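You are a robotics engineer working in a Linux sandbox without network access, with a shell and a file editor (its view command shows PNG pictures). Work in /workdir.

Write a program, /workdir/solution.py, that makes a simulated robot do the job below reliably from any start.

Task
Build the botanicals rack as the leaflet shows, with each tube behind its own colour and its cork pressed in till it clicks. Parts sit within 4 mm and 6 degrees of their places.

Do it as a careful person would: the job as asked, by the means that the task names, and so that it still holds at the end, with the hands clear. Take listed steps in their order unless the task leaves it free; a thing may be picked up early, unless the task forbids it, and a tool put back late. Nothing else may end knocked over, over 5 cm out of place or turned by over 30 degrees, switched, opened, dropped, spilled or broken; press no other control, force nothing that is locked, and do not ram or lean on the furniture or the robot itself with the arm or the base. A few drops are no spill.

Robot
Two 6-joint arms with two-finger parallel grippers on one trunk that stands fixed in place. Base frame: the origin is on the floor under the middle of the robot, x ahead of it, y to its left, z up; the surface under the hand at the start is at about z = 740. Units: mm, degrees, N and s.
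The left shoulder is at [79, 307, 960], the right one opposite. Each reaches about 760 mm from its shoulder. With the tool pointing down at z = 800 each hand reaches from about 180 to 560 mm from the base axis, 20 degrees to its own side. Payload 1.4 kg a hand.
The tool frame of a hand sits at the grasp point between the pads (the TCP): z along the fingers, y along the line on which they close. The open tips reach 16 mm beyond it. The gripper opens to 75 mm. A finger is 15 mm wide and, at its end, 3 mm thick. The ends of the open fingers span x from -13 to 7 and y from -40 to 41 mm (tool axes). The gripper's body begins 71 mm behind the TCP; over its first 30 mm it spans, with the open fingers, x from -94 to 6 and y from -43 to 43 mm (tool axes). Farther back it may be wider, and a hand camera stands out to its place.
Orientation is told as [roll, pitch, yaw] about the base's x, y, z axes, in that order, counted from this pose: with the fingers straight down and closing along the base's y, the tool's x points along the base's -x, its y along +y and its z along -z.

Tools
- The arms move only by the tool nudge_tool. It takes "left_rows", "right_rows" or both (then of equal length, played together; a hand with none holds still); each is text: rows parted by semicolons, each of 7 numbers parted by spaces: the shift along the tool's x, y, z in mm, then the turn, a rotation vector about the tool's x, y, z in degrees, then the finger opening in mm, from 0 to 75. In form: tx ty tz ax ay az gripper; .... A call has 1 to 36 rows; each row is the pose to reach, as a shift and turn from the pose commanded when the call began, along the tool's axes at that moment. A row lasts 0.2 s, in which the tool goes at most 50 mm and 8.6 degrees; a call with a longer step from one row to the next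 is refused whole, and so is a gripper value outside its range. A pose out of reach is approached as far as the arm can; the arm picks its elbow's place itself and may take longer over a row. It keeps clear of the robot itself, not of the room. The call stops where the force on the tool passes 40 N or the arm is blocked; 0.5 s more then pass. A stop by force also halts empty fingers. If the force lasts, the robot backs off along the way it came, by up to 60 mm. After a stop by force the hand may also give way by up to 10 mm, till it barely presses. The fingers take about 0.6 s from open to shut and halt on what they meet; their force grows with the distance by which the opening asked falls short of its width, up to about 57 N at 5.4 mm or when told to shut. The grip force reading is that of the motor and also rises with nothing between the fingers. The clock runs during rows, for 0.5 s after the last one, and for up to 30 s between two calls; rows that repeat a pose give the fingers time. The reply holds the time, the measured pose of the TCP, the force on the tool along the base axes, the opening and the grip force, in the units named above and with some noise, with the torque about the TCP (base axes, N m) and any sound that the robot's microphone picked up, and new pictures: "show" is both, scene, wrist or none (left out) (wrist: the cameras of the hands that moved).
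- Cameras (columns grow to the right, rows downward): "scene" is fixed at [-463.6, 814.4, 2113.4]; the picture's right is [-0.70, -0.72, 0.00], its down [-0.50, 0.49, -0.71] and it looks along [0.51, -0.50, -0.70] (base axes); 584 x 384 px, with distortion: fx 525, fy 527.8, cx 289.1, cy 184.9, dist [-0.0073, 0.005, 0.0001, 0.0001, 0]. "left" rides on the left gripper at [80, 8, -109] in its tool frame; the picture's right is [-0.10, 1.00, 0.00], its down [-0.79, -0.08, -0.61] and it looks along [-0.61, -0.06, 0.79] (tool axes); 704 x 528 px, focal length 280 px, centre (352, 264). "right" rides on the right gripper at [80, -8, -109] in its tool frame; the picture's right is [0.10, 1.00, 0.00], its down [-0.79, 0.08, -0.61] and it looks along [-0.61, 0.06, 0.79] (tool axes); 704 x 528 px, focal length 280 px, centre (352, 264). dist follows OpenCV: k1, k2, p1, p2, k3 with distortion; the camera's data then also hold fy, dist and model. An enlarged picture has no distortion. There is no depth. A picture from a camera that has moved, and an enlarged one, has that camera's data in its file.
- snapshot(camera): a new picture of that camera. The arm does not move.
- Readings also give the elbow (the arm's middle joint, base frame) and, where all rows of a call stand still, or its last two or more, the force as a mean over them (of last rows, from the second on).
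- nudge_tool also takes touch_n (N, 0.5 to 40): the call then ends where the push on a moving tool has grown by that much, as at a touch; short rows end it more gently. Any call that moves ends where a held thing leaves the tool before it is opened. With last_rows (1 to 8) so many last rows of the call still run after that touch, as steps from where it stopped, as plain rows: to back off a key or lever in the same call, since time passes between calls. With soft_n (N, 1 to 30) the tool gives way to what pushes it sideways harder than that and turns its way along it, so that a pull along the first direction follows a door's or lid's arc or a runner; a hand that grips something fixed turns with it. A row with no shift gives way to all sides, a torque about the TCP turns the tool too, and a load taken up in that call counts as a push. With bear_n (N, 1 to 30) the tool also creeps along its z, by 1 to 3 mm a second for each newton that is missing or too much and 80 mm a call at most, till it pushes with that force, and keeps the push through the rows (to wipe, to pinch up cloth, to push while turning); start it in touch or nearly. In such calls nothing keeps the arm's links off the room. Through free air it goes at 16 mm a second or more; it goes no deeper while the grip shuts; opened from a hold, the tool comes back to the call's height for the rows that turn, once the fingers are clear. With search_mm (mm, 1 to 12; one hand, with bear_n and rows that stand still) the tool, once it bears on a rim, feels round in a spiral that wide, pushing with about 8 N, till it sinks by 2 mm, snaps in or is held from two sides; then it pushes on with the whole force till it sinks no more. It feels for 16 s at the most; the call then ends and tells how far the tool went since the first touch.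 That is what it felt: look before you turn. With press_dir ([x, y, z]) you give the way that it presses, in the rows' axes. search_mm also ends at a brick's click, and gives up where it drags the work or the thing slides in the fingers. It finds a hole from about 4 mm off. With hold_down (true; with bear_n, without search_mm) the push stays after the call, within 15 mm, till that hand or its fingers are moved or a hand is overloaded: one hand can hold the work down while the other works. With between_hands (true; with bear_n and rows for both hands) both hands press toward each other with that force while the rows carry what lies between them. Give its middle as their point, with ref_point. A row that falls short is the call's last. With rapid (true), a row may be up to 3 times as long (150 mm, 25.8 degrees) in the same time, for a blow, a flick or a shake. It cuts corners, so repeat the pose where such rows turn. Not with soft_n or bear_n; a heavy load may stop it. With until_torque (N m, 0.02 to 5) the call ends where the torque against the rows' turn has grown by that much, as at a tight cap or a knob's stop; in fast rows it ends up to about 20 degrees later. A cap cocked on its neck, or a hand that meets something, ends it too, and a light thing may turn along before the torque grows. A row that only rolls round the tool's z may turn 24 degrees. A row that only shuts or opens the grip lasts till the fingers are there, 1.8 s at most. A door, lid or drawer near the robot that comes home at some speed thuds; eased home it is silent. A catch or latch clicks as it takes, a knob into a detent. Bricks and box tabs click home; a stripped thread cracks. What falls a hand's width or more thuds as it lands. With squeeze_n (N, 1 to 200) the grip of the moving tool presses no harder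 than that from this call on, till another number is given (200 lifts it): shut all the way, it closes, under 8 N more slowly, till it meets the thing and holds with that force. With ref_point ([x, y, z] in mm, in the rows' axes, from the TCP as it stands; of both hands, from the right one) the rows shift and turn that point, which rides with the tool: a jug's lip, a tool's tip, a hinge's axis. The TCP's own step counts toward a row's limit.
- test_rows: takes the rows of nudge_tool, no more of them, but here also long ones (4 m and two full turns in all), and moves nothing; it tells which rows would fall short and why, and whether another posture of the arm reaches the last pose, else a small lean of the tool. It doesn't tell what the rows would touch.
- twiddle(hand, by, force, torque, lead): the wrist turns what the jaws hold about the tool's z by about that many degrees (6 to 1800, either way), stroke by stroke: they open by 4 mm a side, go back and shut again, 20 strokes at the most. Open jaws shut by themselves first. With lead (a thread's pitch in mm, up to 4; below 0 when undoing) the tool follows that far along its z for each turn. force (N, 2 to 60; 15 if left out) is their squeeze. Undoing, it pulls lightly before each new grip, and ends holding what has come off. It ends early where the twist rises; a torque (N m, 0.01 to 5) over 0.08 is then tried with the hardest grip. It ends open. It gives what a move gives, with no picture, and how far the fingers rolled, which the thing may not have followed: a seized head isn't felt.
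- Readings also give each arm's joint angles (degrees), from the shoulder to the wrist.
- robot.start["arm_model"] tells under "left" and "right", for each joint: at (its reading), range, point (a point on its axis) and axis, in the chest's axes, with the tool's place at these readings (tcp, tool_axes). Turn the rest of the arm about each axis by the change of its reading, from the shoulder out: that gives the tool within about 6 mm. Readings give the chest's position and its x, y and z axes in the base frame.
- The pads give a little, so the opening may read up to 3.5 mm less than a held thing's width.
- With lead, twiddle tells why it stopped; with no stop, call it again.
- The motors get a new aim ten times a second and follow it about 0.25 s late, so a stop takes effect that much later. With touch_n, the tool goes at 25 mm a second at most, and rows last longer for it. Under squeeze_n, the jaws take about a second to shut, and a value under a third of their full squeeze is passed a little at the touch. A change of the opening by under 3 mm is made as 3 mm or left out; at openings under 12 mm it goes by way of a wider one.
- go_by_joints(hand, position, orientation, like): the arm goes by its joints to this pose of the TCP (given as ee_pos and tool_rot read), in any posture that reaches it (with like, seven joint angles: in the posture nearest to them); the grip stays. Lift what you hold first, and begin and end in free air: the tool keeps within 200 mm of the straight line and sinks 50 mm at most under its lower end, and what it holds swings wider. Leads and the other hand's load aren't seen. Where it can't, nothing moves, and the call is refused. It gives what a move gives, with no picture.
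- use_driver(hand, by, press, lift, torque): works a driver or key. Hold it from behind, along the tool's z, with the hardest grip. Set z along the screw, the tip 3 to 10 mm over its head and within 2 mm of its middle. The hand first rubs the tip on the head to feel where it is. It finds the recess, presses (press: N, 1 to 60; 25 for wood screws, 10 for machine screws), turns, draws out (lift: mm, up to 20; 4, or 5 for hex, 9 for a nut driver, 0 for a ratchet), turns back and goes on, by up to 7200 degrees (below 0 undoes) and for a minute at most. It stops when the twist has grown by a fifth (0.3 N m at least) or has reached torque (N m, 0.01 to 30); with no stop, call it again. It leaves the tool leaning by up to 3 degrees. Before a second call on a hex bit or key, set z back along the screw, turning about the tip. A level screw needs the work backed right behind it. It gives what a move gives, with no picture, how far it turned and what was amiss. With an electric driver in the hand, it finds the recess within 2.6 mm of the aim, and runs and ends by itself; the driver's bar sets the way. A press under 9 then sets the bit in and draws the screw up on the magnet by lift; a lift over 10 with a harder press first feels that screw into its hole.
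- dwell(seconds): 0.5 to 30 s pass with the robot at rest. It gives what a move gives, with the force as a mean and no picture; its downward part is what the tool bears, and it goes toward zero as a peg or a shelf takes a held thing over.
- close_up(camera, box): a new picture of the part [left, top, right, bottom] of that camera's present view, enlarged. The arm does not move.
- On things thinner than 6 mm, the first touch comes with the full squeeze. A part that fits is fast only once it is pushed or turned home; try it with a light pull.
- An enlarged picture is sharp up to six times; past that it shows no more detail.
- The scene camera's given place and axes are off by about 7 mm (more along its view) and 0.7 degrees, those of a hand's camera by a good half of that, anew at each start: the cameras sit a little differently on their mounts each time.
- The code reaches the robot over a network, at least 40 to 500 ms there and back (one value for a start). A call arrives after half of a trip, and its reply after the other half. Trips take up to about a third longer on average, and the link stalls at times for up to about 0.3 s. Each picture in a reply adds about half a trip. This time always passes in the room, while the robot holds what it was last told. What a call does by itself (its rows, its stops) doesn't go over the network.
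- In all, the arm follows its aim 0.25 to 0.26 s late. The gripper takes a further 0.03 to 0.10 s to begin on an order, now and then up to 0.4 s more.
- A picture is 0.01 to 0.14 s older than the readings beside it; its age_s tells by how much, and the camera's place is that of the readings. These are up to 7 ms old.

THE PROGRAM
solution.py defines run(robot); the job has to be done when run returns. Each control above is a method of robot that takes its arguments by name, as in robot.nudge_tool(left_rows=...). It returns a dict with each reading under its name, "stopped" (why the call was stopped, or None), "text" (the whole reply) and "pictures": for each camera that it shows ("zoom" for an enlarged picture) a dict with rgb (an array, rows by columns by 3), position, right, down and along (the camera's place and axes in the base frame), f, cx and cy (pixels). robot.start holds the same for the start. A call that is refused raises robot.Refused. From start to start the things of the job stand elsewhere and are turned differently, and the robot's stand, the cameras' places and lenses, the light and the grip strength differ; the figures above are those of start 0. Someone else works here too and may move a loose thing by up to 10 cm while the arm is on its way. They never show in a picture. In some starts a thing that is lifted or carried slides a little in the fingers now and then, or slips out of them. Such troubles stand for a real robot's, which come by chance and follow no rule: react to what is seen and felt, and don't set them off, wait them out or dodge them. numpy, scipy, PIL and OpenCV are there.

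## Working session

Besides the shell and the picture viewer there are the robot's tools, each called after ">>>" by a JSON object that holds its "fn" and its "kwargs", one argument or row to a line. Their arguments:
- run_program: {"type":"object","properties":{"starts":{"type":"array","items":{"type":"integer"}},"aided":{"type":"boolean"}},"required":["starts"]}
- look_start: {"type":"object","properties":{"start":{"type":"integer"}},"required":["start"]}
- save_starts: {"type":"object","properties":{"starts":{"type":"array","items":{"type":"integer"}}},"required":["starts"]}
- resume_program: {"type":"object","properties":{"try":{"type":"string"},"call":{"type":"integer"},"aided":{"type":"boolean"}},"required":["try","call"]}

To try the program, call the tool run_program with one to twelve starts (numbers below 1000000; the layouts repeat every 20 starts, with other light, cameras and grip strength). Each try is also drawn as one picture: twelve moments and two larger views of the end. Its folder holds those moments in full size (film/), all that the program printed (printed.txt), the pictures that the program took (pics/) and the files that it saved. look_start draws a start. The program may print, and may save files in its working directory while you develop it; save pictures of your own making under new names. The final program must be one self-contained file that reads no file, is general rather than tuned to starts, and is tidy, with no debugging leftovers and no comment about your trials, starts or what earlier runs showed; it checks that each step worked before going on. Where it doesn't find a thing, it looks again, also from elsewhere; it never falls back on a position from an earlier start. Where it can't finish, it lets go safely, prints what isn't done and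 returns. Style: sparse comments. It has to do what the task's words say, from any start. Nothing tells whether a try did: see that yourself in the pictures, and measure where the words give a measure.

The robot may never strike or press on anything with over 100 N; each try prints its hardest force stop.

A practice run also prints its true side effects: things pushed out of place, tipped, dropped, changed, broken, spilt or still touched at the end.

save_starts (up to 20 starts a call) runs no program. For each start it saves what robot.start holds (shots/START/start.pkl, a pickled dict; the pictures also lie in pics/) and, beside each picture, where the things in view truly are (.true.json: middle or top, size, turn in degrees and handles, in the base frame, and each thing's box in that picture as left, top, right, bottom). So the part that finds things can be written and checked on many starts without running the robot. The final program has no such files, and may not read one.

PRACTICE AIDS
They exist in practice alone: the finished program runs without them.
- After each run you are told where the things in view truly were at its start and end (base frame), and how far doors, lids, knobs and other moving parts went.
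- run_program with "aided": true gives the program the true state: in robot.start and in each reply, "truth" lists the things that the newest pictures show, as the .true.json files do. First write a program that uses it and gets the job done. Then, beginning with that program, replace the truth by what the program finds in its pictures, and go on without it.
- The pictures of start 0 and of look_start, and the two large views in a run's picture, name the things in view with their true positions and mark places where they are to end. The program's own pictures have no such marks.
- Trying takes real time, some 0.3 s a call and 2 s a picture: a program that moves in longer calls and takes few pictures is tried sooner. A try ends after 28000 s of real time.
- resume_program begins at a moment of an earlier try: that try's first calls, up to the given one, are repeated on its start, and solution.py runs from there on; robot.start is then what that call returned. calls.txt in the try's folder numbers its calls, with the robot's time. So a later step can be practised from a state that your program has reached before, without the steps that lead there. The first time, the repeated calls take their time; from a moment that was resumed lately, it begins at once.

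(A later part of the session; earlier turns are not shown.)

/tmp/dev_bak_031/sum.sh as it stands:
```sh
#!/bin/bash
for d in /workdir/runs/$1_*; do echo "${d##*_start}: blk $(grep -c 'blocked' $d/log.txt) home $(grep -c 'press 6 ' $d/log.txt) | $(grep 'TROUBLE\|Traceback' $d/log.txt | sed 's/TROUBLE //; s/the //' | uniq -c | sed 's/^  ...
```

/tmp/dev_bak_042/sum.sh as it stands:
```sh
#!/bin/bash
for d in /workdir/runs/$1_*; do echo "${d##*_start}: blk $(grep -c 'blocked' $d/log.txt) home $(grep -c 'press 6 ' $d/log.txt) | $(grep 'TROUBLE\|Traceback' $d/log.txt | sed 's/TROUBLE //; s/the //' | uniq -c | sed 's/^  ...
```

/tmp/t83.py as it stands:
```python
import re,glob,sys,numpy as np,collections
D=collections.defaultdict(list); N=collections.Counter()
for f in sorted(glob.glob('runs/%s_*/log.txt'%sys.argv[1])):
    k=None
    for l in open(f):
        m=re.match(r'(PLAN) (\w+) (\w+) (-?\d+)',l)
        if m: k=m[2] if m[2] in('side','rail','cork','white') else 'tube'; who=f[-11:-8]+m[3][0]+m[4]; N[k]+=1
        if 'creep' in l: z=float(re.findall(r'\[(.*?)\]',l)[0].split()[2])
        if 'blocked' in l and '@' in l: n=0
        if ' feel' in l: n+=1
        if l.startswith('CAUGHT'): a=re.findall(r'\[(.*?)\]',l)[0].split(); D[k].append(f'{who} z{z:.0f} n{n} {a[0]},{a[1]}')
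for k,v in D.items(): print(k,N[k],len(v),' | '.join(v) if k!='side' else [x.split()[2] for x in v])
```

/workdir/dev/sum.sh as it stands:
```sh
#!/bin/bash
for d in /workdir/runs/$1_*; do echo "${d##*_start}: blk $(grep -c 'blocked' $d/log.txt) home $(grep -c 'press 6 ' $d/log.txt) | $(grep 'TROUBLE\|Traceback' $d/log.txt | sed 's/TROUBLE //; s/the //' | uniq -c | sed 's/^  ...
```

>>> {"fn": "run_program", "kwargs": {
  "starts": [162,170,173,174,175,177,178,179,192,183],
  "aided": true
}}

```text
start 162: the program ran to its end; ended at 1895 s after 1109 calls; force stops 0; side effects: none; picture: runs/043_start162/film.png
truly, at the start (base frame, mm): slate rack base middle [478.0, 29.0, 752.0], turned 71.0 degrees; rack side middle [315.0, 246.0, 786.0], turned -109.0 degrees; rack side middle [361.0, 323.0, 786.0], turned -79.0 degrees; holed rail middle [322.0, -136.0, 746.0], turned -93.0 degrees; juniper tube middle [546.0, -268.0, 807.0], turned -109.0 degrees; coriander tube middle [507.0, -197.0, 807.0], turned -109.0 degrees; pink pepper tube middle [527.0, -320.0, 807.0], turned -109.0 degrees; lemon peel tube middle [471.0, -300.0, 807.0], turned -109.0 degrees; cardamom tube middle [489.0, -248.0, 807.0], turned -109.0 degrees; pestle middle [564.0, -217.0, 813.0], turned -109.0 degrees; cork middle [435.0, 241.0, 753.0], turned -91.0 degrees; cork middle [445.0, 298.0, 753.0], turned -75.0 degrees; cork middle [459.0, 423.0, 753.0], turned 177.0 degrees; cork middle [575.0, 306.0, 753.0], turned -56.0 degrees; cork middle [522.0, 286.0, 753.0], turned -110.0 degrees; curing dish middle [372.0, -735.0, 758.0], turned -90.0 degrees
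truly, at the end (base frame, mm): slate rack base middle [478.0, 29.0, 752.0], turned 71.0 degrees; rack side middle [523.0, 163.0, 796.0], turned -109.0 degrees; rack side middle [433.0, -103.0, 796.0], turned -109.0 degrees; holed rail middle [478.0, 30.0, 832.0], turned -109.0 degrees; juniper tube middle [445.0, -70.0, 812.0], turned -58.0 degrees; coriander tube middle [458.0, -30.0, 812.0], turned -79.0 degrees; pink pepper tube middle [471.0, 11.0, 812.0], turned -68.0 degrees; lemon peel tube middle [485.0, 50.0, 812.0], turned -68.0 degrees; cardamom tube middle [498.0, 90.0, 812.0], turned -59.0 degrees; pestle middle [512.0, 128.0, 818.0], turned -119.0 degrees; cork middle [458.0, -30.0, 876.0], turned -118.0 degrees; cork middle [445.0, -70.0, 876.0], turned -123.0 degrees; cork middle [498.0, 90.0, 876.0], turned 129.0 degrees; cork middle [485.0, 50.0, 876.0], turned -83.0 degrees; cork middle [471.0, 11.0, 876.0], turned -147.0 degrees; filling block middle [517.0, -258.0, 758.0], turned -109.0 degrees
Trouble: the side does not go in
Trouble: the side does not go in
Trouble: the rail has slipped

start 170: the program ran to its end; ended at 1412 s after 771 calls; force stops 0; side effects: none; picture: runs/043_start170/film.png
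truly, at the start (base frame, mm): slate rack base middle [470.0, -48.0, 752.0], turned -85.0 degrees; rack side middle [394.0, 198.0, 786.0], turned -68.0 degrees; rack side middle [346.0, 273.0, 786.0], turned -115.0 degrees; holed rail middle [330.0, -15.0, 746.0], turned -88.0 degrees; juniper tube middle [549.0, -353.0, 807.0], turned -117.0 degrees; coriander tube middle [521.0, -276.0, 807.0], turned -117.0 degrees; pink pepper tube middle [524.0, -402.0, 807.0], turned -117.0 degrees; lemon peel tube middle [470.0, -374.0, 807.0], turned -117.0 degrees; cardamom tube middle [495.0, -325.0, 807.0], turned -117.0 degrees; pestle middle [574.0, -304.0, 813.0], turned -117.0 degrees; cork middle [515.0, 163.0, 753.0], turned -54.0 degrees; cork middle [449.0, 254.0, 753.0], turned -106.0 degrees; cork middle [522.0, 330.0, 753.0], turned -119.0 degrees; cork middle [554.0, 225.0, 753.0], turned -103.0 degrees; cork middle [522.0, 277.0, 753.0], turned -90.0 degrees; filling block middle [522.0, -339.0, 758.0], turned -117.0 degrees
truly, at the end (base frame, mm): slate rack base middle [470.0, -48.0, 752.0], turned -85.0 degrees; rack side middle [482.0, -188.0, 796.0], turned -85.0 degrees; rack side middle [457.0, 91.0, 796.0], turned -85.0 degrees; holed rail middle [469.0, -48.0, 832.0], turned -85.0 degrees; juniper tube middle [460.0, 57.0, 812.0], turned -55.0 degrees; coriander tube middle [465.0, 15.0, 812.0], turned -65.0 degrees; pink pepper tube middle [468.0, -27.0, 812.0], turned -77.0 degrees; lemon peel tube middle [471.0, -69.0, 812.0], turned -85.0 degrees; cardamom tube middle [475.0, -110.0, 812.0], turned -81.0 degrees; pestle middle [480.0, -153.0, 818.0], turned -45.0 degrees; cork middle [471.0, -69.0, 876.0], turned -78.0 degrees; cork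 middle [465.0, 15.0, 876.0], turned -132.0 degrees; cork middle [460.0, 57.0, 876.0], turned -155.0 degrees; cork middle [475.0, -110.0, 876.0], turned -139.0 degrees; cork middle [468.0, -27.0, 876.0], turned -126.0 degrees; filling block middle [522.0, -339.0, 758.0], turned -117.0 degrees

start 173: the program ran to its end; ended at 1460 s after 759 calls; force stops 0; side effects: none; picture: runs/043_start173/film.png
truly, at the start (base frame, mm): slate rack base middle [499.0, 6.0, 752.0], turned 89.0 degrees; rack side middle [346.0, 202.0, 786.0], turned -106.0 degrees; rack side middle [333.0, 274.0, 786.0], turned -78.0 degrees; holed rail middle [347.0, -22.0, 746.0], turned -82.0 degrees; juniper tube middle [520.0, -320.0, 807.0], turned -100.0 degrees; coriander tube middle [471.0, -255.0, 807.0], turned -100.0 degrees; pink pepper tube middle [511.0, -374.0, 807.0], turned -100.0 degrees; lemon peel tube middle [452.0, -364.0, 807.0], turned -100.0 degrees; cardamom tube middle [461.0, -310.0, 807.0], turned -100.0 degrees; pestle middle [530.0, -266.0, 813.0], turned -100.0 degrees; cork middle [575.0, 249.0, 753.0], turned -128.0 degrees; cork middle [381.0, 332.0, 753.0], turned -95.0 degrees; cork middle [589.0, 328.0, 753.0], turned -53.0 degrees; cork middle [484.0, 360.0, 753.0], turned -96.0 degrees; curing dish middle [372.0, -735.0, 758.0], turned -90.0 degrees; filling block middle [491.0, -315.0, 758.0], turned -100.0 degrees
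truly, at the end (base frame, mm): slate rack base middle [499.0, 6.0, 752.0], turned 89.0 degrees; rack side middle [500.0, 147.0, 796.0], turned -90.0 degrees; rack side middle [497.0, -133.0, 796.0], turned 90.0 degrees; holed rail middle [498.0, 7.0, 832.0], turned -90.0 degrees; juniper tube middle [497.0, -98.0, 812.0], turned -71.0 degrees; coriander tube middle [498.0, -56.0, 812.0], turned -80.0 degrees; pink pepper tube middle [497.0, -14.0, 812.0], turned -60.0 degrees; lemon peel tube middle [499.0, 28.0, 812.0], turned -51.0 degrees; cardamom tube middle [498.0, 70.0, 812.0], turned -60.0 degrees; pestle middle [499.0, 112.0, 818.0], turned -91.0 degrees; cork middle [497.0, -14.0, 876.0], turned -149.0 degrees; cork middle [498.0, 70.0, 876.0], turned -134.0 degrees; cork middle [498.0, -56.0, 876.0], turned -93.0 degrees; cork middle [499.0, 28.0, 876.0], turned -83.0 degrees; cork middle [497.0, -98.0, 876.0], turned -146.0 degrees; filling block middle [491.0, -315.0, 758.0], turned -100.0 degrees

start 174: the program ran to its end; ended at 1699 s after 809 calls; force stops 0; side effects: none; picture: runs/043_start174/film.png
truly, at the start (base frame, mm): slate rack base middle [434.0, -8.0, 752.0], turned -95.0 degrees; rack side middle [303.0, 160.0, 786.0], turned -97.0 degrees; rack side middle [267.0, 230.0, 786.0], turned -69.0 degrees; holed rail middle [320.0, -39.0, 746.0], turned -88.0 degrees; juniper tube middle [386.0, -346.0, 807.0], turned -83.0 degrees; coriander tube middle [319.0, -299.0, 807.0], turned -83.0 degrees; pink pepper tube middle [393.0, -400.0, 807.0], turned -83.0 degrees; lemon peel tube middle [334.0, -408.0, 807.0], turned -83.0 degrees; cardamom tube middle [327.0, -353.0, 807.0], turned -83.0 degrees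; pestle middle [379.0, -291.0, 813.0], turned -83.0 degrees; cork middle [532.0, 217.0, 753.0], turned 50.0 degrees; cork middle [401.0, 202.0, 753.0], turned -109.0 degrees; cork middle [521.0, 322.0, 753.0], turned -102.0 degrees; cork middle [405.0, 276.0, 753.0], turned -99.0 degrees; cork middle [456.0, 294.0, 753.0], turned -79.0 degrees; filling block middle [356.0, -349.0, 758.0], turned -83.0 degrees
truly, at the end (base frame, mm): slate rack base middle [434.0, -8.0, 752.0], turned -95.0 degrees; rack side middle [445.0, 132.0, 796.0], turned -95.0 degrees; rack side middle [422.0, -148.0, 796.0], turned 85.0 degrees; holed rail middle [433.0, -8.0, 832.0], turned -95.0 degrees; juniper tube middle [442.0, 98.0, 812.0], turned -63.0 degrees; coriander tube middle [439.0, 55.0, 812.0], turned -111.0 degrees; pink pepper tube middle [436.0, 14.0, 812.0], turned -38.0 degrees; lemon peel tube middle [431.0, -28.0, 812.0], turned -5.0 degrees; cardamom tube middle [429.0, -71.0, 812.0], turned -35.0 degrees; pestle middle [425.0, -114.0, 818.0], turned -65.0 degrees; cork middle [442.0, 98.0, 876.0], turned -53.0 degrees; cork middle [439.0, 55.0, 876.0], turned 136.0 degrees; cork middle [431.0, -28.0, 876.0], turned -146.0 degrees; cork middle [436.0, 14.0, 876.0], turned -134.0 degrees; cork middle [429.0, -71.0, 876.0], turned -123.0 degrees; filling block middle [356.0, -349.0, 758.0], turned -83.0 degrees
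Trouble: the rail is not where it was

start 175: the program ran to its end; ended at 1404 s after 807 calls; force stops 0; side effects: none; picture: runs/043_start175/film.png
truly, at the start (base frame, mm): slate rack base middle [494.0, -17.0, 752.0], turned -68.0 degrees; rack side middle [381.0, 192.0, 786.0], turned -117.0 degrees; rack side middle [355.0, 312.0, 786.0], turned -100.0 degrees; holed rail middle [324.0, -116.0, 746.0], turned 86.0 degrees; juniper tube middle [496.0, -295.0, 807.0], turned -87.0 degrees; coriander tube middle [433.0, -243.0, 807.0], turned -87.0 degrees; pink pepper tube middle [499.0, -350.0, 807.0], turned -87.0 degrees; lemon peel tube middle [439.0, -352.0, 807.0], turned -87.0 degrees; cardamom tube middle [436.0, -298.0, 807.0], turned -87.0 degrees; pestle middle [493.0, -240.0, 813.0], turned -87.0 degrees; cork middle [460.0, 193.0, 753.0], turned -93.0 degrees; cork middle [435.0, 248.0, 753.0], turned -79.0 degrees; cork middle [374.0, 356.0, 753.0], turned 98.0 degrees; cork middle [620.0, 191.0, 753.0], turned -100.0 degrees; cork middle [620.0, 275.0, 753.0], turned -62.0 degrees; filling block middle [466.0, -296.0, 758.0], turned -87.0 degrees
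truly, at the end (base frame, mm): slate rack base middle [494.0, -16.0, 752.0], turned -68.0 degrees; rack side middle [442.0, 114.0, 796.0], turned -68.0 degrees; rack side middle [546.0, -146.0, 796.0], turned -68.0 degrees; holed rail middle [494.0, -15.0, 832.0], turned 112.0 degrees; juniper tube middle [455.0, 82.0, 812.0], turned -59.0 degrees; coriander tube middle [470.0, 43.0, 812.0], turned -57.0 degrees; pink pepper tube middle [486.0, 4.0, 812.0], turned -38.0 degrees; lemon peel tube middle [501.0, -35.0, 812.0], turned -47.0 degrees; cardamom tube middle [518.0, -75.0, 812.0], turned -68.0 degrees; pestle middle [533.0, -113.0, 818.0], turned -58.0 degrees; cork middle [455.0, 82.0, 876.0], turned -152.0 degrees; cork middle [486.0, 4.0, 876.0], turned -107.0 degrees; cork middle [470.0, 43.0, 876.0], turned 50.0 degrees; cork middle [518.0, -75.0, 876.0], turned -127.0 degrees; cork middle [501.0, -35.0, 876.0], turned -99.0 degrees; filling block middle [466.0, -296.0, 758.0], turned -87.0 degrees

start 177: the program ran to its end; ended at 1243 s after 749 calls; force stops 0; side effects: none; picture: runs/043_start177/film.png
truly, at the start (base frame, mm): slate rack base middle [460.0, -48.0, 752.0], turned 86.0 degrees; rack side middle [319.0, 110.0, 786.0], turned -84.0 degrees; rack side middle [345.0, 228.0, 786.0], turned -89.0 degrees; holed rail middle [289.0, -88.0, 746.0], turned -84.0 degrees; juniper tube middle [519.0, -365.0, 807.0], turned -101.0 degrees; coriander tube middle [470.0, -300.0, 807.0], turned -101.0 degrees; pink pepper tube middle [508.0, -419.0, 807.0], turned -101.0 degrees; lemon peel tube middle [449.0, -408.0, 807.0], turned -101.0 degrees; cardamom tube middle [460.0, -354.0, 807.0], turned -101.0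 degrees; pestle middle [529.0, -311.0, 813.0], turned -101.0 degrees; cork middle [314.0, 151.0, 753.0], turned -99.0 degrees; cork middle [414.0, 207.0, 753.0], turned -81.0 degrees; cork middle [433.0, 304.0, 753.0], turned -52.0 degrees; cork middle [530.0, 152.0, 753.0], turned -108.0 degrees; cork middle [461.0, 185.0, 753.0], turned -83.0 degrees; filling block middle [489.0, -359.0, 758.0], turned -101.0 degrees
truly, at the end (base frame, mm): slate rack base middle [460.0, -48.0, 752.0], turned 86.0 degrees; rack side middle [450.0, -188.0, 796.0], turned -94.0 degrees; rack side middle [470.0, 91.0, 796.0], turned -94.0 degrees; holed rail middle [459.0, -48.0, 832.0], turned -94.0 degrees; juniper tube middle [453.0, -153.0, 812.0], turned -74.0 degrees; coriander tube middle [455.0, -111.0, 812.0], turned -74.0 degrees; pink pepper tube middle [458.0, -69.0, 812.0], turned -65.0 degrees; lemon peel tube middle [461.0, -26.0, 812.0], turned -43.0 degrees; cardamom tube middle [464.0, 15.0, 812.0], turned -53.0 degrees; pestle middle [468.0, 58.0, 818.0], turned -104.0 degrees; cork middle [453.0, -153.0, 876.0], turned -141.0 degrees; cork middle [461.0, -26.0, 876.0], turned -116.0 degrees; cork middle [458.0, -69.0, 876.0], turned -117.0 degrees; cork middle [464.0, 15.0, 876.0], turned -33.0 degrees; cork middle [455.0, -111.0, 876.0], turned -107.0 degrees; filling block middle [489.0, -359.0, 758.0], turned -101.0 degrees

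start 178: the program ran to its end; ended at 2037 s after 955 calls; force stops 0; side effects: none; picture: runs/043_start178/film.png
truly, at the start (base frame, mm): slate rack base middle [520.0, -49.0, 752.0], turned 91.0 degrees; rack side middle [294.0, 178.0, 786.0], turned -117.0 degrees; rack side middle [341.0, 315.0, 786.0], turned -61.0 degrees; holed rail middle [340.0, -57.0, 746.0], turned 78.0 degrees; juniper tube middle [456.0, -338.0, 807.0], turned -86.0 degrees; coriander tube middle [392.0, -288.0, 807.0], turned -86.0 degrees; pink pepper tube middle [460.0, -393.0, 807.0], turned -86.0 degrees; lemon peel tube middle [401.0, -398.0, 807.0], turned -86.0 degrees; cardamom tube middle [396.0, -343.0, 807.0], turned -86.0 degrees; pestle middle [452.0, -283.0, 813.0], turned -86.0 degrees; cork middle [527.0, 169.0, 753.0], turned -149.0 degrees; cork middle [378.0, 183.0, 753.0], turned -117.0 degrees; cork middle [402.0, 264.0, 753.0], turned -84.0 degrees; cork middle [585.0, 222.0, 753.0], turned -55.0 degrees; cork middle [479.0, 255.0, 753.0], turned -122.0 degrees; filling block middle [426.0, -340.0, 758.0], turned -86.0 degrees
truly, at the end (base frame, mm): slate rack base middle [520.0, -49.0, 752.0], turned 91.0 degrees; rack side middle [523.0, -189.0, 796.0], turned 92.0 degrees; rack side middle [516.0, 91.0, 796.0], turned -89.0 degrees; holed rail middle [518.0, -49.0, 832.0], turned 91.0 degrees; juniper tube middle [522.0, -154.0, 812.0], turned -66.0 degrees; coriander tube middle [520.0, -111.0, 812.0], turned -71.0 degrees; pink pepper tube middle [520.0, -70.0, 812.0], turned -46.0 degrees; lemon peel tube middle [518.0, -29.0, 812.0], turned -39.0 degrees; cardamom tube middle [517.0, 14.0, 812.0], turned 12.0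 degrees; pestle middle [517.0, 55.0, 818.0], turned -39.0 degrees; cork middle [517.0, 14.0, 876.0], turned -179.0 degrees; cork middle [518.0, -29.0, 876.0], turned -148.0 degrees; cork middle [522.0, -154.0, 876.0], turned -124.0 degrees; cork middle [520.0, -111.0, 876.0], turned -85.0 degrees; cork middle [520.0, -70.0, 876.0], turned -130.0 degrees; filling block middle [426.0, -340.0, 758.0], turned -86.0 degrees
Trouble: the cork does not go in

start 179: the program ran to its end; ended at 1465 s after 789 calls; force stops 0; side effects: none; picture: runs/043_start179/film.png
truly, at the start (base frame, mm): slate rack base middle [505.0, 13.0, 752.0], turned -85.0 degrees; rack side middle [340.0, 258.0, 786.0], turned -74.0 degrees; rack side middle [376.0, 364.0, 786.0], turned -89.0 degrees; holed rail middle [348.0, 10.0, 746.0], turned -100.0 degrees; juniper tube middle [477.0, -287.0, 807.0], turned -89.0 degrees; coriander tube middle [416.0, -234.0, 807.0], turned -89.0 degrees; pink pepper tube middle [478.0, -342.0, 807.0], turned -89.0 degrees; lemon peel tube middle [418.0, -343.0, 807.0], turned -89.0 degrees; cardamom tube middle [417.0, -288.0, 807.0], turned -89.0 degrees; pestle middle [476.0, -232.0, 813.0], turned -89.0 degrees; cork middle [409.0, 223.0, 753.0], turned -84.0 degrees; cork middle [353.0, 206.0, 753.0], turned -66.0 degrees; cork middle [576.0, 240.0, 753.0], turned -75.0 degrees; cork middle [500.0, 248.0, 753.0], turned -102.0 degrees; cork middle [470.0, 322.0, 753.0], turned -104.0 degrees; filling block middle [447.0, -288.0, 758.0], turned -89.0 degrees
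truly, at the end (base frame, mm): slate rack base middle [505.0, 13.0, 752.0], turned -85.0 degrees; rack side middle [518.0, -127.0, 796.0], turned 95.0 degrees; rack side middle [491.0, 152.0, 796.0], turned -85.0 degrees; holed rail middle [504.0, 13.0, 832.0], turned -85.0 degrees; juniper tube middle [494.0, 118.0, 812.0], turned -55.0 degrees; coriander tube middle [500.0, 75.0, 812.0], turned -4.0 degrees; pink pepper tube middle [502.0, 34.0, 812.0], turned -35.0 degrees; lemon peel tube middle [506.0, -8.0, 812.0], turned -45.0 degrees; cardamom tube middle [510.0, -50.0, 812.0], turned -64.0 degrees; pestle middle [514.0, -93.0, 818.0], turned -85.0 degrees; cork middle [502.0, 34.0, 876.0], turned -109.0 degrees; cork middle [510.0, -50.0, 876.0], turned -100.0 degrees; cork middle [494.0, 118.0, 876.0], turned -101.0 degrees; cork middle [506.0, -8.0, 876.0], turned -128.0 degrees; cork middle [500.0, 75.0, 876.0], turned -128.0 degrees; filling block middle [447.0, -288.0, 758.0], turned -89.0 degrees

start 192: the program ran to its end; ended at 1306 s after 794 calls; force stops 0; side effects: none; picture: runs/043_start192/film.png
truly, at the start (base frame, mm): slate rack base middle [426.0, 6.0, 752.0], turned -103.0 degrees; rack side middle [292.0, 216.0, 786.0], turned -106.0 degrees; rack side middle [267.0, 276.0, 786.0], turned -103.0 degrees; holed rail middle [269.0, 11.0, 746.0], turned -91.0 degrees; juniper tube middle [427.0, -294.0, 807.0], turned -119.0 degrees; coriander tube middle [401.0, -217.0, 807.0], turned -119.0 degrees; pink pepper tube middle [400.0, -342.0, 807.0], turned -119.0 degrees; lemon peel tube middle [348.0, -313.0, 807.0], turned -119.0 degrees; cardamom tube middle [374.0, -265.0, 807.0], turned -119.0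 degrees; pestle middle [454.0, -246.0, 813.0], turned -119.0 degrees; cork middle [430.0, 207.0, 753.0], turned -72.0 degrees; cork middle [362.0, 255.0, 753.0], turned -79.0 degrees; cork middle [512.0, 387.0, 753.0], turned -79.0 degrees; cork middle [451.0, 257.0, 753.0], turned -83.0 degrees; cork middle [401.0, 328.0, 753.0], turned -70.0 degrees; filling block middle [401.0, -280.0, 758.0], turned -119.0 degrees
truly, at the end (base frame, mm): slate rack base middle [426.0, 6.0, 752.0], turned -103.0 degrees; rack side middle [457.0, 143.0, 796.0], turned -103.0 degrees; rack side middle [394.0, -131.0, 796.0], turned 77.0 degrees; holed rail middle [426.0, 6.0, 832.0], turned -103.0 degrees; juniper tube middle [448.0, 109.0, 812.0], turned -54.0 degrees; coriander tube middle [440.0, 68.0, 812.0], turned -114.0 degrees; pink pepper tube middle [430.0, 27.0, 812.0], turned -72.0 degrees; lemon peel tube middle [421.0, -14.0, 812.0], turned -84.0 degrees; cardamom tube middle [411.0, -55.0, 812.0], turned -93.0 degrees; pestle middle [404.0, -97.0, 818.0], turned -73.0 degrees; cork middle [448.0, 109.0, 876.0], turned -24.0 degrees; cork middle [430.0, 27.0, 876.0], turned -103.0 degrees; cork middle [411.0, -55.0, 876.0], turned -132.0 degrees; cork middle [421.0, -14.0, 876.0], turned -117.0 degrees; cork middle [440.0, 68.0, 876.0], turned -105.0 degrees; filling block middle [401.0, -280.0, 758.0], turned -119.0 degrees
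Trouble: the rail is not where it was

start 183: the program ran to its end; ended at 1452 s after 751 calls; force stops 0; side effects: none; picture: runs/043_start183/film.png
truly, at the start (base frame, mm): slate rack base middle [424.0, -121.0, 752.0], turned 89.0 degrees; rack side middle [235.0, 138.0, 786.0], turned -94.0 degrees; rack side middle [248.0, 189.0, 786.0], turned -95.0 degrees; holed rail middle [273.0, -135.0, 746.0], turned 71.0 degrees; juniper tube middle [479.0, -459.0, 807.0], turned -84.0 degrees; coriander tube middle [414.0, -410.0, 807.0], turned -84.0 degrees; pink pepper tube middle [484.0, -514.0, 807.0], turned -84.0 degrees; lemon peel tube middle [424.0, -520.0, 807.0], turned -84.0 degrees; cardamom tube middle [419.0, -465.0, 807.0], turned -84.0 degrees; pestle middle [473.0, -404.0, 813.0], turned -84.0 degrees; cork middle [301.0, 73.0, 753.0], turned -150.0 degrees; cork middle [358.0, 105.0, 753.0], turned -114.0 degrees; cork middle [322.0, 236.0, 753.0], turned -92.0 degrees; cork middle [531.0, 114.0, 753.0], turned -105.0 degrees; cork middle [425.0, 181.0, 753.0], turned -89.0 degrees; filling block middle [449.0, -462.0, 758.0], turned -84.0 degrees
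truly, at the end (base frame, mm): slate rack base middle [424.0, -121.0, 752.0], turned 89.0 degrees; rack side middle [420.0, -261.0, 796.0], turned -92.0 degrees; rack side middle [428.0, 19.0, 796.0], turned -91.0 degrees; holed rail middle [424.0, -121.0, 832.0], turned 88.0 degrees; juniper tube middle [421.0, -225.0, 812.0], turned -32.0 degrees; coriander tube middle [422.0, -184.0, 812.0], turned -51.0 degrees; pink pepper tube middle [423.0, -141.0, 812.0], turned -39.0 degrees; lemon peel tube middle [424.0, -99.0, 812.0], turned -31.0 degrees; cardamom tube middle [425.0, -56.0, 812.0], turned -21.0 degrees; pestle middle [428.0, -16.0, 818.0], turned -86.0 degrees; cork middle [421.0, -225.0, 876.0], turned 159.0 degrees; cork middle [422.0, -184.0, 876.0], turned -137.0 degrees; cork middle [425.0, -56.0, 876.0], turned -23.0 degrees; cork middle [423.0, -141.0, 876.0], turned -135.0 degrees; cork middle [424.0, -99.0, 876.0], turned -121.0 degrees; filling block middle [449.0, -462.0, 758.0], turned -84.0 degrees
```

```bash
cd /workdir; cp -r dev /tmp/dev_bak_043; dev/sum.sh 043; python3 /tmp/t83.py 043 | tail -50
```

```text
162: blk 13 home 5 | regrip side;2 side does not go in ;rail has slipped ;
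170: blk 5 home 5 | 
173: blk 3 home 5 | 
174: blk 2 home 5 | rail is not where it was ;
175: blk 7 home 5 | 
177: blk 3 home 5 | 
178: blk 9 home 5 | cork does not go in ;
179: blk 4 home 5 | 
183: blk 3 home 5 | 
192: blk 3 home 5 | rail is not where it was ;
side 21 17 ['n16', 'n7', 'n5', 'n14', 'n5', 'n5', 'n5', 'n9', 'n4', 'n4', 'n5', 'n4', 'n6', 'n6', 'n5', 'n6', 'n5']
rail 13 3 162l10 z15 n19 -0.1,6.1 | 175l30 z13 n18 0.2,-5.1 | 175l30 z8 n5 -4.3,0.4
tube 50 20 162r40 z24 n1 1.5,-2.2 | 162r40 z21 n1 0.2,-2.4 | 162r40 z11 n1 0.1,-2.7 | 162r35 z15 n2 -0.6,-1.5 | 162r25 z14 n1 -0.2,-1.9 | 162r15 z89 n3 -1.3,-3.4 | 170r30 z15 n1 1.3,-2.6 | 170r25 z15 n1 0.8,-1.6 | 173r35 z16 n1 0.7,-0.7 | 175r30 z15 n4 -0.1,-3.9 | 175r25 z12 n1 0.6,-0.2 | 175r25 z16 n1 0.8,-0.9 | 177r30 z91 n2 1.1,-1.7 | 178r35 z91 n3 0.3,-2.4 | 178r35 z16 n1 0.5,0.0 | 178r25 z18 n1 0.4,-0.4 | 178r25 z8 n1 0.6,-0.3 | 179r45 z15 n2 -1.9,-1.8 | 179r40 z16 n1 -0.2,-1.9 | 192r25 z10 n1 -1.0,-0.3
white 10 2 162r60 z84 n1 0.9,-0.2 | 179r25 z9 n1 0.5,-0.3
cork 50 7 170l15 z7 n12 0.1,5.4 | 174l25 z12 n8 -0.7,4.8 | 177r15 z10 n11 0.5,6.8 | 178r45 z10 n15 0.7,3.1 | 178l40 z6 n1 -0.6,-1.8 | 179l15 z10 n13 0.4,4.3 | 183r10 z9 n14 -0.1,1.5
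```

View /workdir/runs/043_start178/film.png

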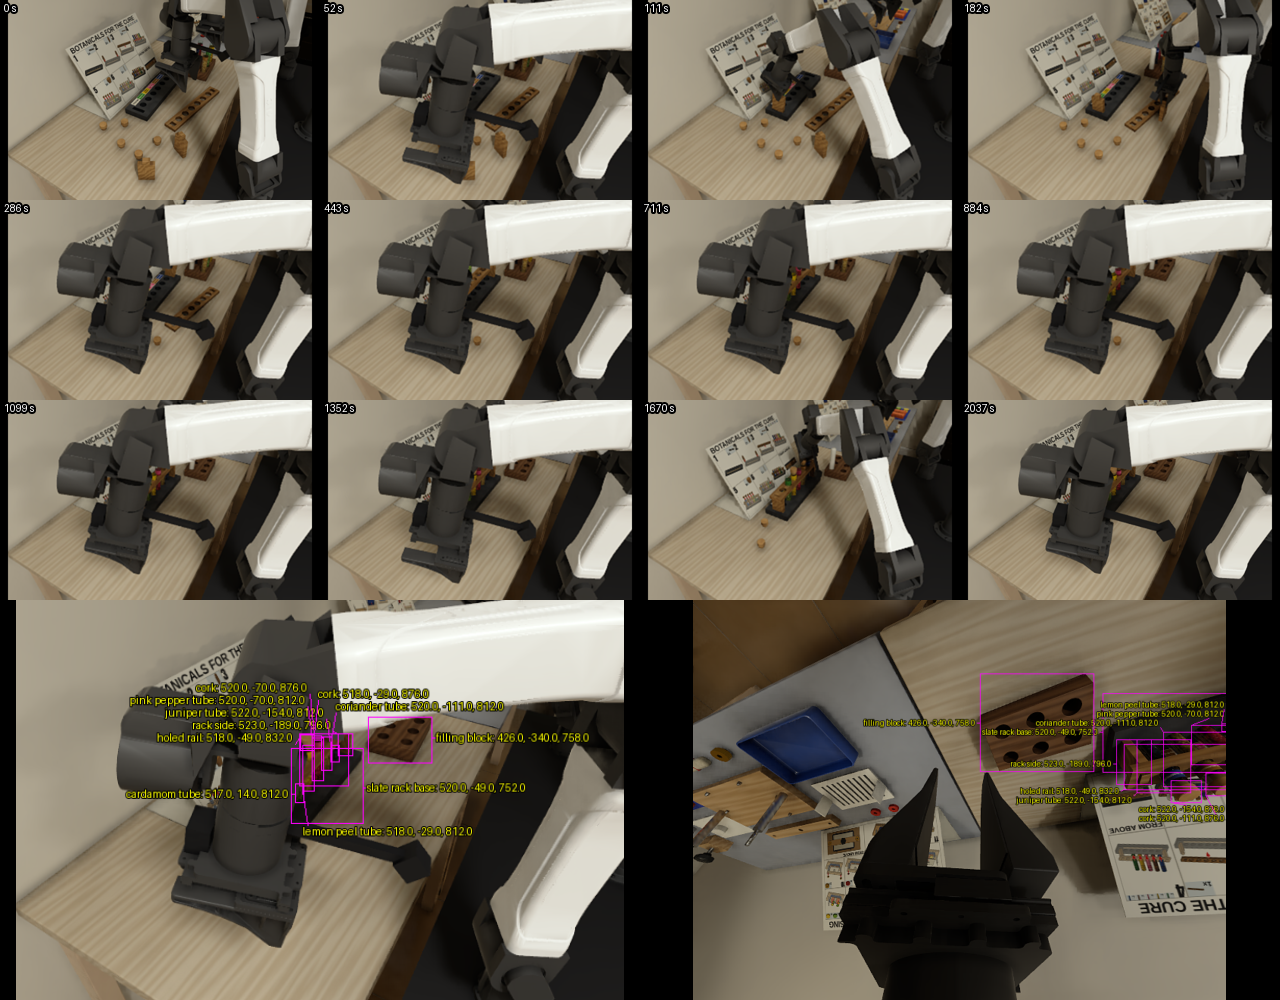

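```bash
cd /workdir; cat dev/f.sh; echo; grep -n "TROUBLE" runs/043_start178/log.txt; L=$(grep -n "TROUBLE" runs/043_start178/log.txt | head -1 | cut -d: -f1); sed -n "$((L-260)),$((L+2))p" runs/043_start178/log.txt | grep -v "^ #\|settle\|@\|TRUE\|lean" | cut -c1-110 | tail -110
```

```text
#!/bin/bash
grep "DRA[WG]\|RIGHT\|RELAY\|PLAN\|TROUBLE\|grasp\|  stand\|  close\|OPEN\|  held\|CRASH\|Error" /workdir/runs/$1/log.txt | cut -c1-110 | sed -n "${2:-1,40}p"

1609:TROUBLE the cork does not go in 
  rack 0.62 412 [0.3 0.1 -0.0 0.1 0.1 0.1]
  mounted blue 0.63 158 [-0.1 -0.5 0.0 -0.1 0.2 -0.0]
  held 0.70 37 1 [-0.4 0.0 -0.0 -0.3 -0.2 0.0]
  at 36 [-0.8 -0.3 0.0 -1.6 4.4 48.3]
  refind base 0.51 0.51 0.33 0.35 0.34 0.41 0.40 0.35 0.38 0.30 0.36 0.25
  rack 0.58 364 [-0.6 -0.1 0.0 0.1 -0.3 0.2]
  refind base 0.52 0.52 0.32 0.36 0.35 0.42 0.37 0.40 0.33 0.33 0.36 0.30
  rack 0.58 409 [-0.2 0.2 -0.0 -0.3 0.1 0.6]
  mounted blue 0.63 153 [-0.0 -0.7 0.0 -0.2 -0.1 -0.1]
  held 0.70 74 2 [-0.7 -0.1 -0.0 -0.4 -0.7 0.2]
  at 20 [-1.4 0.1 -0.1 -0.1 1.1 28.1]
  refind base 0.43 0.47 0.25 0.38 0.37 0.39 0.40 0.35 0.35 0.35 0.35 0.28
  rack 0.62 372 [-0.5 0.0 0.1 0.5 -0.7 -0.7]
  refind base 0.47 0.50 0.33 0.36 0.37 0.40 0.40 0.39 0.35 0.34 0.34 0.32
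  rack 0.60 407 [-0.1 0.2 -0.0 -0.4 0.1 0.7]
  mounted blue 0.64 149 [0.1 -1.0 -0.0 -0.2 -0.1 0.0]
  held 0.71 112 3 [-1.1 -0.0 -0.0 -0.4 -1.1 0.5]
  at 9 [-1.1 -0.0 0.1 1.0 -0.0 19.4]
   creep [1.0 -0.0 17.4] [-0.5 0.2 1.5] [-1.1 -0.0 0.1]
   creep [1.3 0.6 16.8] [-0.3 -0.4 -0.7] [-0.7 -0.1 -0.0]
   creep [1.2 -0.3 13.4] [-0.9 0.1 -0.3] [-0.7 -0.1 0.1]
   creep [0.7 -0.2 11.7] [-1.0 0.2 -1.5] [-0.6 -0.1 0.1]
   creep [0.6 -0.7 8.5] [-2.4 -0.9 -3.5] [-0.6 -0.1 0.2]
   feel [-0.0 -0.0] [0.0 0.0 2.5] [0.7 0.6 7.5]
   feel [-0.0 -0.0] [-0.2 -0.2 2.5] [-0.0 -1.2 7.7]
   feel [-0.0 -0.0] [-0.2 0.2 2.5] [0.2 0.5 7.8]
   feel [-0.0 7.0] [0.0 0.0 2.5] [0.1 0.5 7.7]
   feel [-0.0 7.0] [0.0 0.4 2.5] [0.5 1.4 7.4]
   feel [-0.0 7.0] [-0.1 0.6 2.5] [0.2 1.4 7.3]
   feel [-0.0 7.0] [-0.1 1.1 2.5] [0.3 2.4 7.4]
   feel [-0.0 7.0] [-0.1 1.2 2.5] [0.5 6.2 7.8]
   feel [-0.0 7.0] [-0.2 0.5 2.5] [-0.3 5.4 7.9]
   feel [-0.0 7.0] [-0.1 1.0 2.5] [0.1 6.8 7.9]
   feel [-0.0 -6.0] [0.0 0.0 2.5] [-0.4 4.7 7.7]
   feel [-0.0 -6.0] [0.2 0.2 2.5] [0.5 4.4 7.6]
   feel [-0.0 -6.0] [-0.1 -0.2 2.5] [0.2 2.0 7.6]
   feel [-0.0 -6.0] [-0.0 0.1 2.5] [0.1 2.8 7.8]
   feel [-0.0 -6.0] [-0.0 -0.6 2.5] [0.0 -0.7 7.6]
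   feel [-0.0 -6.0] [0.0 0.0 2.5] [-0.2 -0.9 7.6]
   feel [-0.0 -6.0] [0.1 -0.4 2.5] [-0.2 -1.3 7.9]
   feel [-0.0 -6.0] [0.1 -0.7 2.5] [-0.3 -3.9 7.7]
   feel [-0.0 -6.0] [0.1 -0.4 2.5] [-0.4 -3.9 7.8]
   feel [-0.0 -6.0] [0.2 -0.8 2.5] [-0.4 -4.4 7.8]
   feel [-0.0 -6.0] [0.3 -1.1 2.5] [0.1 -6.9 7.8]
   feel [-0.0 -6.0] [0.3 -0.8 2.5] [0.3 -8.9 7.7]
   feel [-1.5 -5.0] [0.0 0.0 2.5] [0.3 -5.7 7.8]
   feel [-1.5 -5.0] [-0.2 -0.5 2.5] [0.4 -6.7 7.5]
   feel [-1.5 -5.0] [-0.7 -0.1 2.5] [-0.8 -5.5 7.5]
   feel [-1.5 -5.0] [-0.6 -0.1 2.5] [-1.3 -5.5 7.6]
   feel [-1.5 7.0] [0.0 0.0 2.5] [-0.8 -4.8 7.7]
   feel [-1.5 7.0] [-0.2 0.2 2.5] [-1.2 -2.2 7.6]
   feel [-1.5 7.0] [-0.1 -0.1 2.5] [-1.3 -2.6 7.6]
   feel [-1.5 7.0] [-0.1 0.5 2.5] [-1.1 -0.1 7.2]
   feel [-1.5 7.0] [-0.1 0.2 2.5] [-1.1 -0.0 7.3]
   feel [-1.5 7.0] [-0.2 0.6 2.5] [-1.4 0.1 7.5]
   feel [-1.5 7.0] [-0.1 1.0 2.5] [-1.0 1.2 7.5]
   feel [-1.5 7.0] [-0.2 1.1 2.5] [-0.9 2.4 7.4]
   feel [-1.5 7.0] [-0.3 1.2 2.5] [-1.1 5.3 7.7]
   feel [-1.5 7.0] [-0.3 0.8 2.5] [-1.7 5.6 8.0]
   feel [-1.5 7.0] [-0.2 1.2 2.5] [-1.8 8.7 7.7]
   feel [-1.5 7.0] [-0.1 0.6 2.5] [-1.8 9.5 7.8]
   feel [1.5 7.0] [0.0 0.0 2.5] [-1.5 7.1 7.4]
   feel [1.5 7.0] [0.3 0.4 2.5] [-0.8 8.1 7.6]
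   feel [1.5 7.0] [0.5 0.1 2.5] [-0.4 7.6 7.3]
   feel [1.5 7.0] [0.8 0.1 2.5] [2.0 7.8 7.7]
   feel [1.5 7.0] [0.5 -0.1 2.5] [2.4 7.8 7.8]
   feel [1.5 7.0] [0.2 -0.3 2.5] [1.9 6.0 7.7]
   feel [1.5 -5.0] [0.0 0.0 2.5] [0.8 5.6 7.5]
   feel [1.5 -5.0] [0.3 -0.3 2.5] [1.7 5.3 7.8]
   feel [1.5 -5.0] [0.1 -0.7 2.5] [1.8 4.0 7.8]
   feel [1.5 -5.0] [0.0 -0.7 2.5] [1.7 2.3 7.7]
   feel [1.5 -5.0] [0.0 -0.7 2.5] [1.6 1.1 7.7]
   feel [1.5 -5.0] [0.1 -0.8 2.5] [1.5 -0.2 7.9]
   feel [1.5 -5.0] [0.1 -0.8 2.5] [1.3 -1.9 8.0]
   feel [1.5 -5.0] [0.1 -0.8 2.5] [1.2 -2.9 7.9]
   feel [1.5 -5.0] [0.2 -0.9 2.5] [1.0 -3.6 7.9]
   feel [1.5 -5.0] [0.3 -1.2 2.5] [1.2 -5.8 7.8]
   feel [1.5 -5.0] [0.4 -0.9 2.5] [1.6 -6.8 7.7]
   feel [3.0 -4.0] [0.0 0.0 2.5] [1.3 -4.4 7.9]
   feel [3.0 -4.0] [0.3 -0.3 2.5] [2.2 -4.2 7.8]
   feel [3.0 -4.0] [0.4 -0.3 2.5] [2.1 -4.4 7.9]
   feel [3.0 -4.0] [0.7 -0.2 2.5] [3.7 -3.3 8.0]
   feel [3.0 -4.0] [0.5 -0.4 2.5] [4.0 -3.7 8.0]
   feel [3.0 -4.0] [0.2 -0.5 2.5] [4.0 -3.9 7.6]
   feel [3.0 5.0] [0.0 0.0 2.5] [3.5 -2.6 7.7]
   feel [3.0 5.0] [0.1 0.1 2.5] [3.6 -2.4 7.6]
   feel [3.0 5.0] [0.0 0.5 2.5] [3.2 0.9 7.7]
   feel [3.0 5.0] [0.1 -0.1 2.5] [3.4 -0.6 7.5]
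   feel [3.0 5.0] [0.0 0.8 2.5] [2.8 1.7 7.5]
   feel [3.0 5.0] [0.2 0.6 2.5] [2.8 1.7 7.3]
   feel [3.0 5.0] [0.2 1.0 2.5] [2.8 2.3 7.5]
   feel [3.0 5.0] [0.2 1.3 2.5] [3.4 6.5 8.2]
   feel [3.0 5.0] [0.1 0.5 2.5] [3.5 6.5 7.5]
   feel [-3.0 5.0] [0.0 0.0 2.5] [3.1 5.3 7.8]
   feel [-3.0 5.0] [-0.3 0.3 2.5] [1.6 5.0 7.5]
   feel [-3.0 5.0] [-0.3 0.3 2.5] [0.4 6.5 7.8]
   feel [-3.0 5.0] [-0.4 -0.1 2.5] [-0.5 5.2 7.9]
   feel [-3.0 5.0] [-0.6 0.1 2.5] [-1.6 4.9 8.0]
   feel [-3.0 5.0] [-0.7 0.1 2.5] [-3.0 4.8 7.8]
   feel [-3.0 -4.0] [0.0 0.0 2.5] [-1.4 5.4 7.9]
   feel [-3.0 -4.0] [-0.5 -0.6 2.5] [-2.9 1.7 7.7]
   feel [-3.0 -4.0] [-0.1 0.0 2.5] [-2.6 2.7 7.7]
   feel [-3.0 -4.0] [-0.2 -0.7 2.5] [-2.7 2.3 7.9]
   feel [-3.0 -4.0] [-0.2 -1.0 2.5] [-2.4 0.9 8.0]
   feel [-3.0 -4.0] [-0.3 -1.1 2.5] [-2.8 -1.0 8.0]
   feel [-3.0 -4.0] [-0.3 -0.9 2.5] [-2.5 -2.6 7.9]
   feel [-3.0 -4.0] [-0.4 -0.9 2.5] [-2.9 -3.4 7.8]
TROUBLE the cork does not go in 
CK 619 True t 1259.50 cpu 125.23
travel right [501.0 -160.0 930.0] [340.0 -430.0 1000.0]
```

```bash
cd /workdir; grep -n "TROUBLE" runs/043_start162/log.txt; grep "PLAN\|RELAY\|lifted\|held \|  at \|blocked\|CAUGHT\|TROUBLE\|OPEN\|SEATED\|GRIPPED\|SLIP\|grasp miss" runs/043_start162/log.txt | grep -v "@.*held" | cut -c1-110 | head -70
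```

```text
114:TROUBLE regrip side
385:TROUBLE the side does not go in 
606:TROUBLE the side does not go in 
992:TROUBLE the rail has slipped 
PLAN side left 20.00 18.26
grasp miss [0.6 0.3 0.1] 13.30
   GRIPPED side [6.9 22.9 -1.7] z 787.73 w 13.30
   SLIP side [6.4 23.5 -23.4] z 824.72 w 13.30
  lifted 0.88 69 [0.3 -0.1 0.1 0.3 1.5 -22.4]
TROUBLE regrip side
OPEN side [-0.0 0.2] [-0.6 0.3 22.7]
grasp miss [0.9 0.3 1.1] 13.30
   GRIPPED side [6.9 23.1 -1.7] z 787.78 w 13.30
   SLIP side [-4.9 17.2 -7.5] z 846.64 w 13.30
  held 0.70 66 1 [0.1 0.0 0.1 0.1 -3.3 2.4]
  at 36 [-0.0 0.1 0.3 -2.4 -2.1 50.8]
  held 0.69 132 2 [0.1 0.0 0.0 0.1 -3.2 2.4]
  at 20 [-0.2 0.4 0.1 -0.5 -0.5 32.3]
  held 0.72 68 1 [-0.8 0.2 0.1 -0.1 -1.5 -0.5]
  at 9 [-0.9 0.4 -0.0 -0.1 1.8 19.9]
  @20 blocked
   SLIP side [-4.5 21.1 -4.6] z 804.81 w 13.30
   SLIP side [-2.9 17.7 -5.6] z 806.07 w 13.30
CAUGHT side [-1.0 -6.4 8.6]
  @21 blocked
   SLIP side [-5.8 20.2 -6.1] z 805.23 w 13.30
   SLIP side [-3.0 18.0 -5.4] z 805.71 w 13.30
   SLIP side [-0.4 15.7 -7.3] z 806.57 w 13.30
   SLIP side [-2.6 18.3 -5.4] z 805.67 w 13.30
   SLIP side [0.2 16.1 -6.4] z 806.70 w 13.30
TROUBLE the side does not go in 
   SLIP side [-3.6 17.9 -6.4] z 838.85 w 13.30
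   SLIP side [13.1 16.8 -6.1] z 976.28 w 13.30
   SLIP side [-4.5 19.4 -7.0] z 849.92 w 13.30
  held 0.66 67 1 [-0.1 0.1 0.1 0.1 -3.3 2.3]
  at 36 [0.5 0.1 0.6 -3.2 2.1 53.8]
  held 0.69 132 2 [0.1 0.1 0.1 0.1 -3.4 2.5]
  at 20 [-0.0 -0.0 0.3 -1.1 -0.7 34.4]
  held 0.64 70 1 [-0.1 -0.1 0.0 0.1 1.1 -4.6]
  at 9 [-0.3 -0.1 -0.0 -0.5 4.7 16.3]
  @31 blocked
   SLIP side [-3.7 20.6 -1.5] z 801.42 w 13.30
   SLIP side [-3.3 17.2 -2.9] z 803.04 w 13.30
TROUBLE the side does not go in 
   SLIP side [13.2 15.2 -1.9] z 972.16 w 13.30
   SLIP side [19.8 8.8 -1.6] z 821.46 w 13.30
  held 0.64 74 1 [4.8 -0.1 0.1 0.4 4.7 -7.1]
OPEN side [0.2 -0.2] [0.4 0.3 1.0]
PLAN side left 30.00 18.62
grasp miss [1.1 1.0 0.5] 13.30
   GRIPPED side [20.0 12.9 -0.8] z 786.82 w 13.30
  lifted 0.98 65 [-1.3 0.0 0.1 0.1 -1.1 0.8]
   SLIP side [-5.0 19.9 -4.4] z 846.31 w 12.90
  held 0.98 65 1 [-2.1 0.0 0.1 0.1 -3.1 -1.1]
  at 36 [-2.4 0.4 0.0 -2.6 -2.9 46.1]
  held 0.97 129 2 [-2.1 -0.0 0.1 0.2 -3.0 -1.1]
  at 20 [-0.2 0.1 0.0 -0.3 0.4 32.7]
  held 0.96 191 3 [-2.1 -0.0 0.1 0.2 -3.0 -1.1]
  at 9 [0.0 -0.1 -0.1 0.5 0.2 23.6]
  @46 blocked
CAUGHT side [-0.4 -4.0 4.2]
   SLIP side [-2.4 21.0 -0.1] z 796.89 w 12.90
OPEN side [0.2 0.1] [-1.9 0.1 0.2]
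SEATED side 0.88 0.84 0.74 172 [0.2 -0.0 -0.2 -0.3 0.7 0.3]
PLAN side left 10.00 21.38
grasp miss [-0.5 0.8 -0.1] 13.30
   GRIPPED side [-5.1 22.7 -1.8] z 787.84 w 13.30
  lifted 0.89 71 [0.5 -0.3 0.0 0.4 -0.8 1.7]
  held 0.77 88 1 [0.2 -0.0 0.0 0.3 -0.2 -0.1]
  at 36 [0.1 0.2 0.2 0.7 -2.8 48.9]
  held 0.75 176 2 [0.2 -0.0 0.1 0.3 -0.2 -0.2]
  at 20 [0.2 0.1 -0.1 1.1 0.8 34.5]
  held 0.72 264 3 [0.2 -0.0 0.1 0.2 -0.2 -0.1]
  at 9 [-0.2 -0.1 -0.1 1.6 -0.7 23.4]
```

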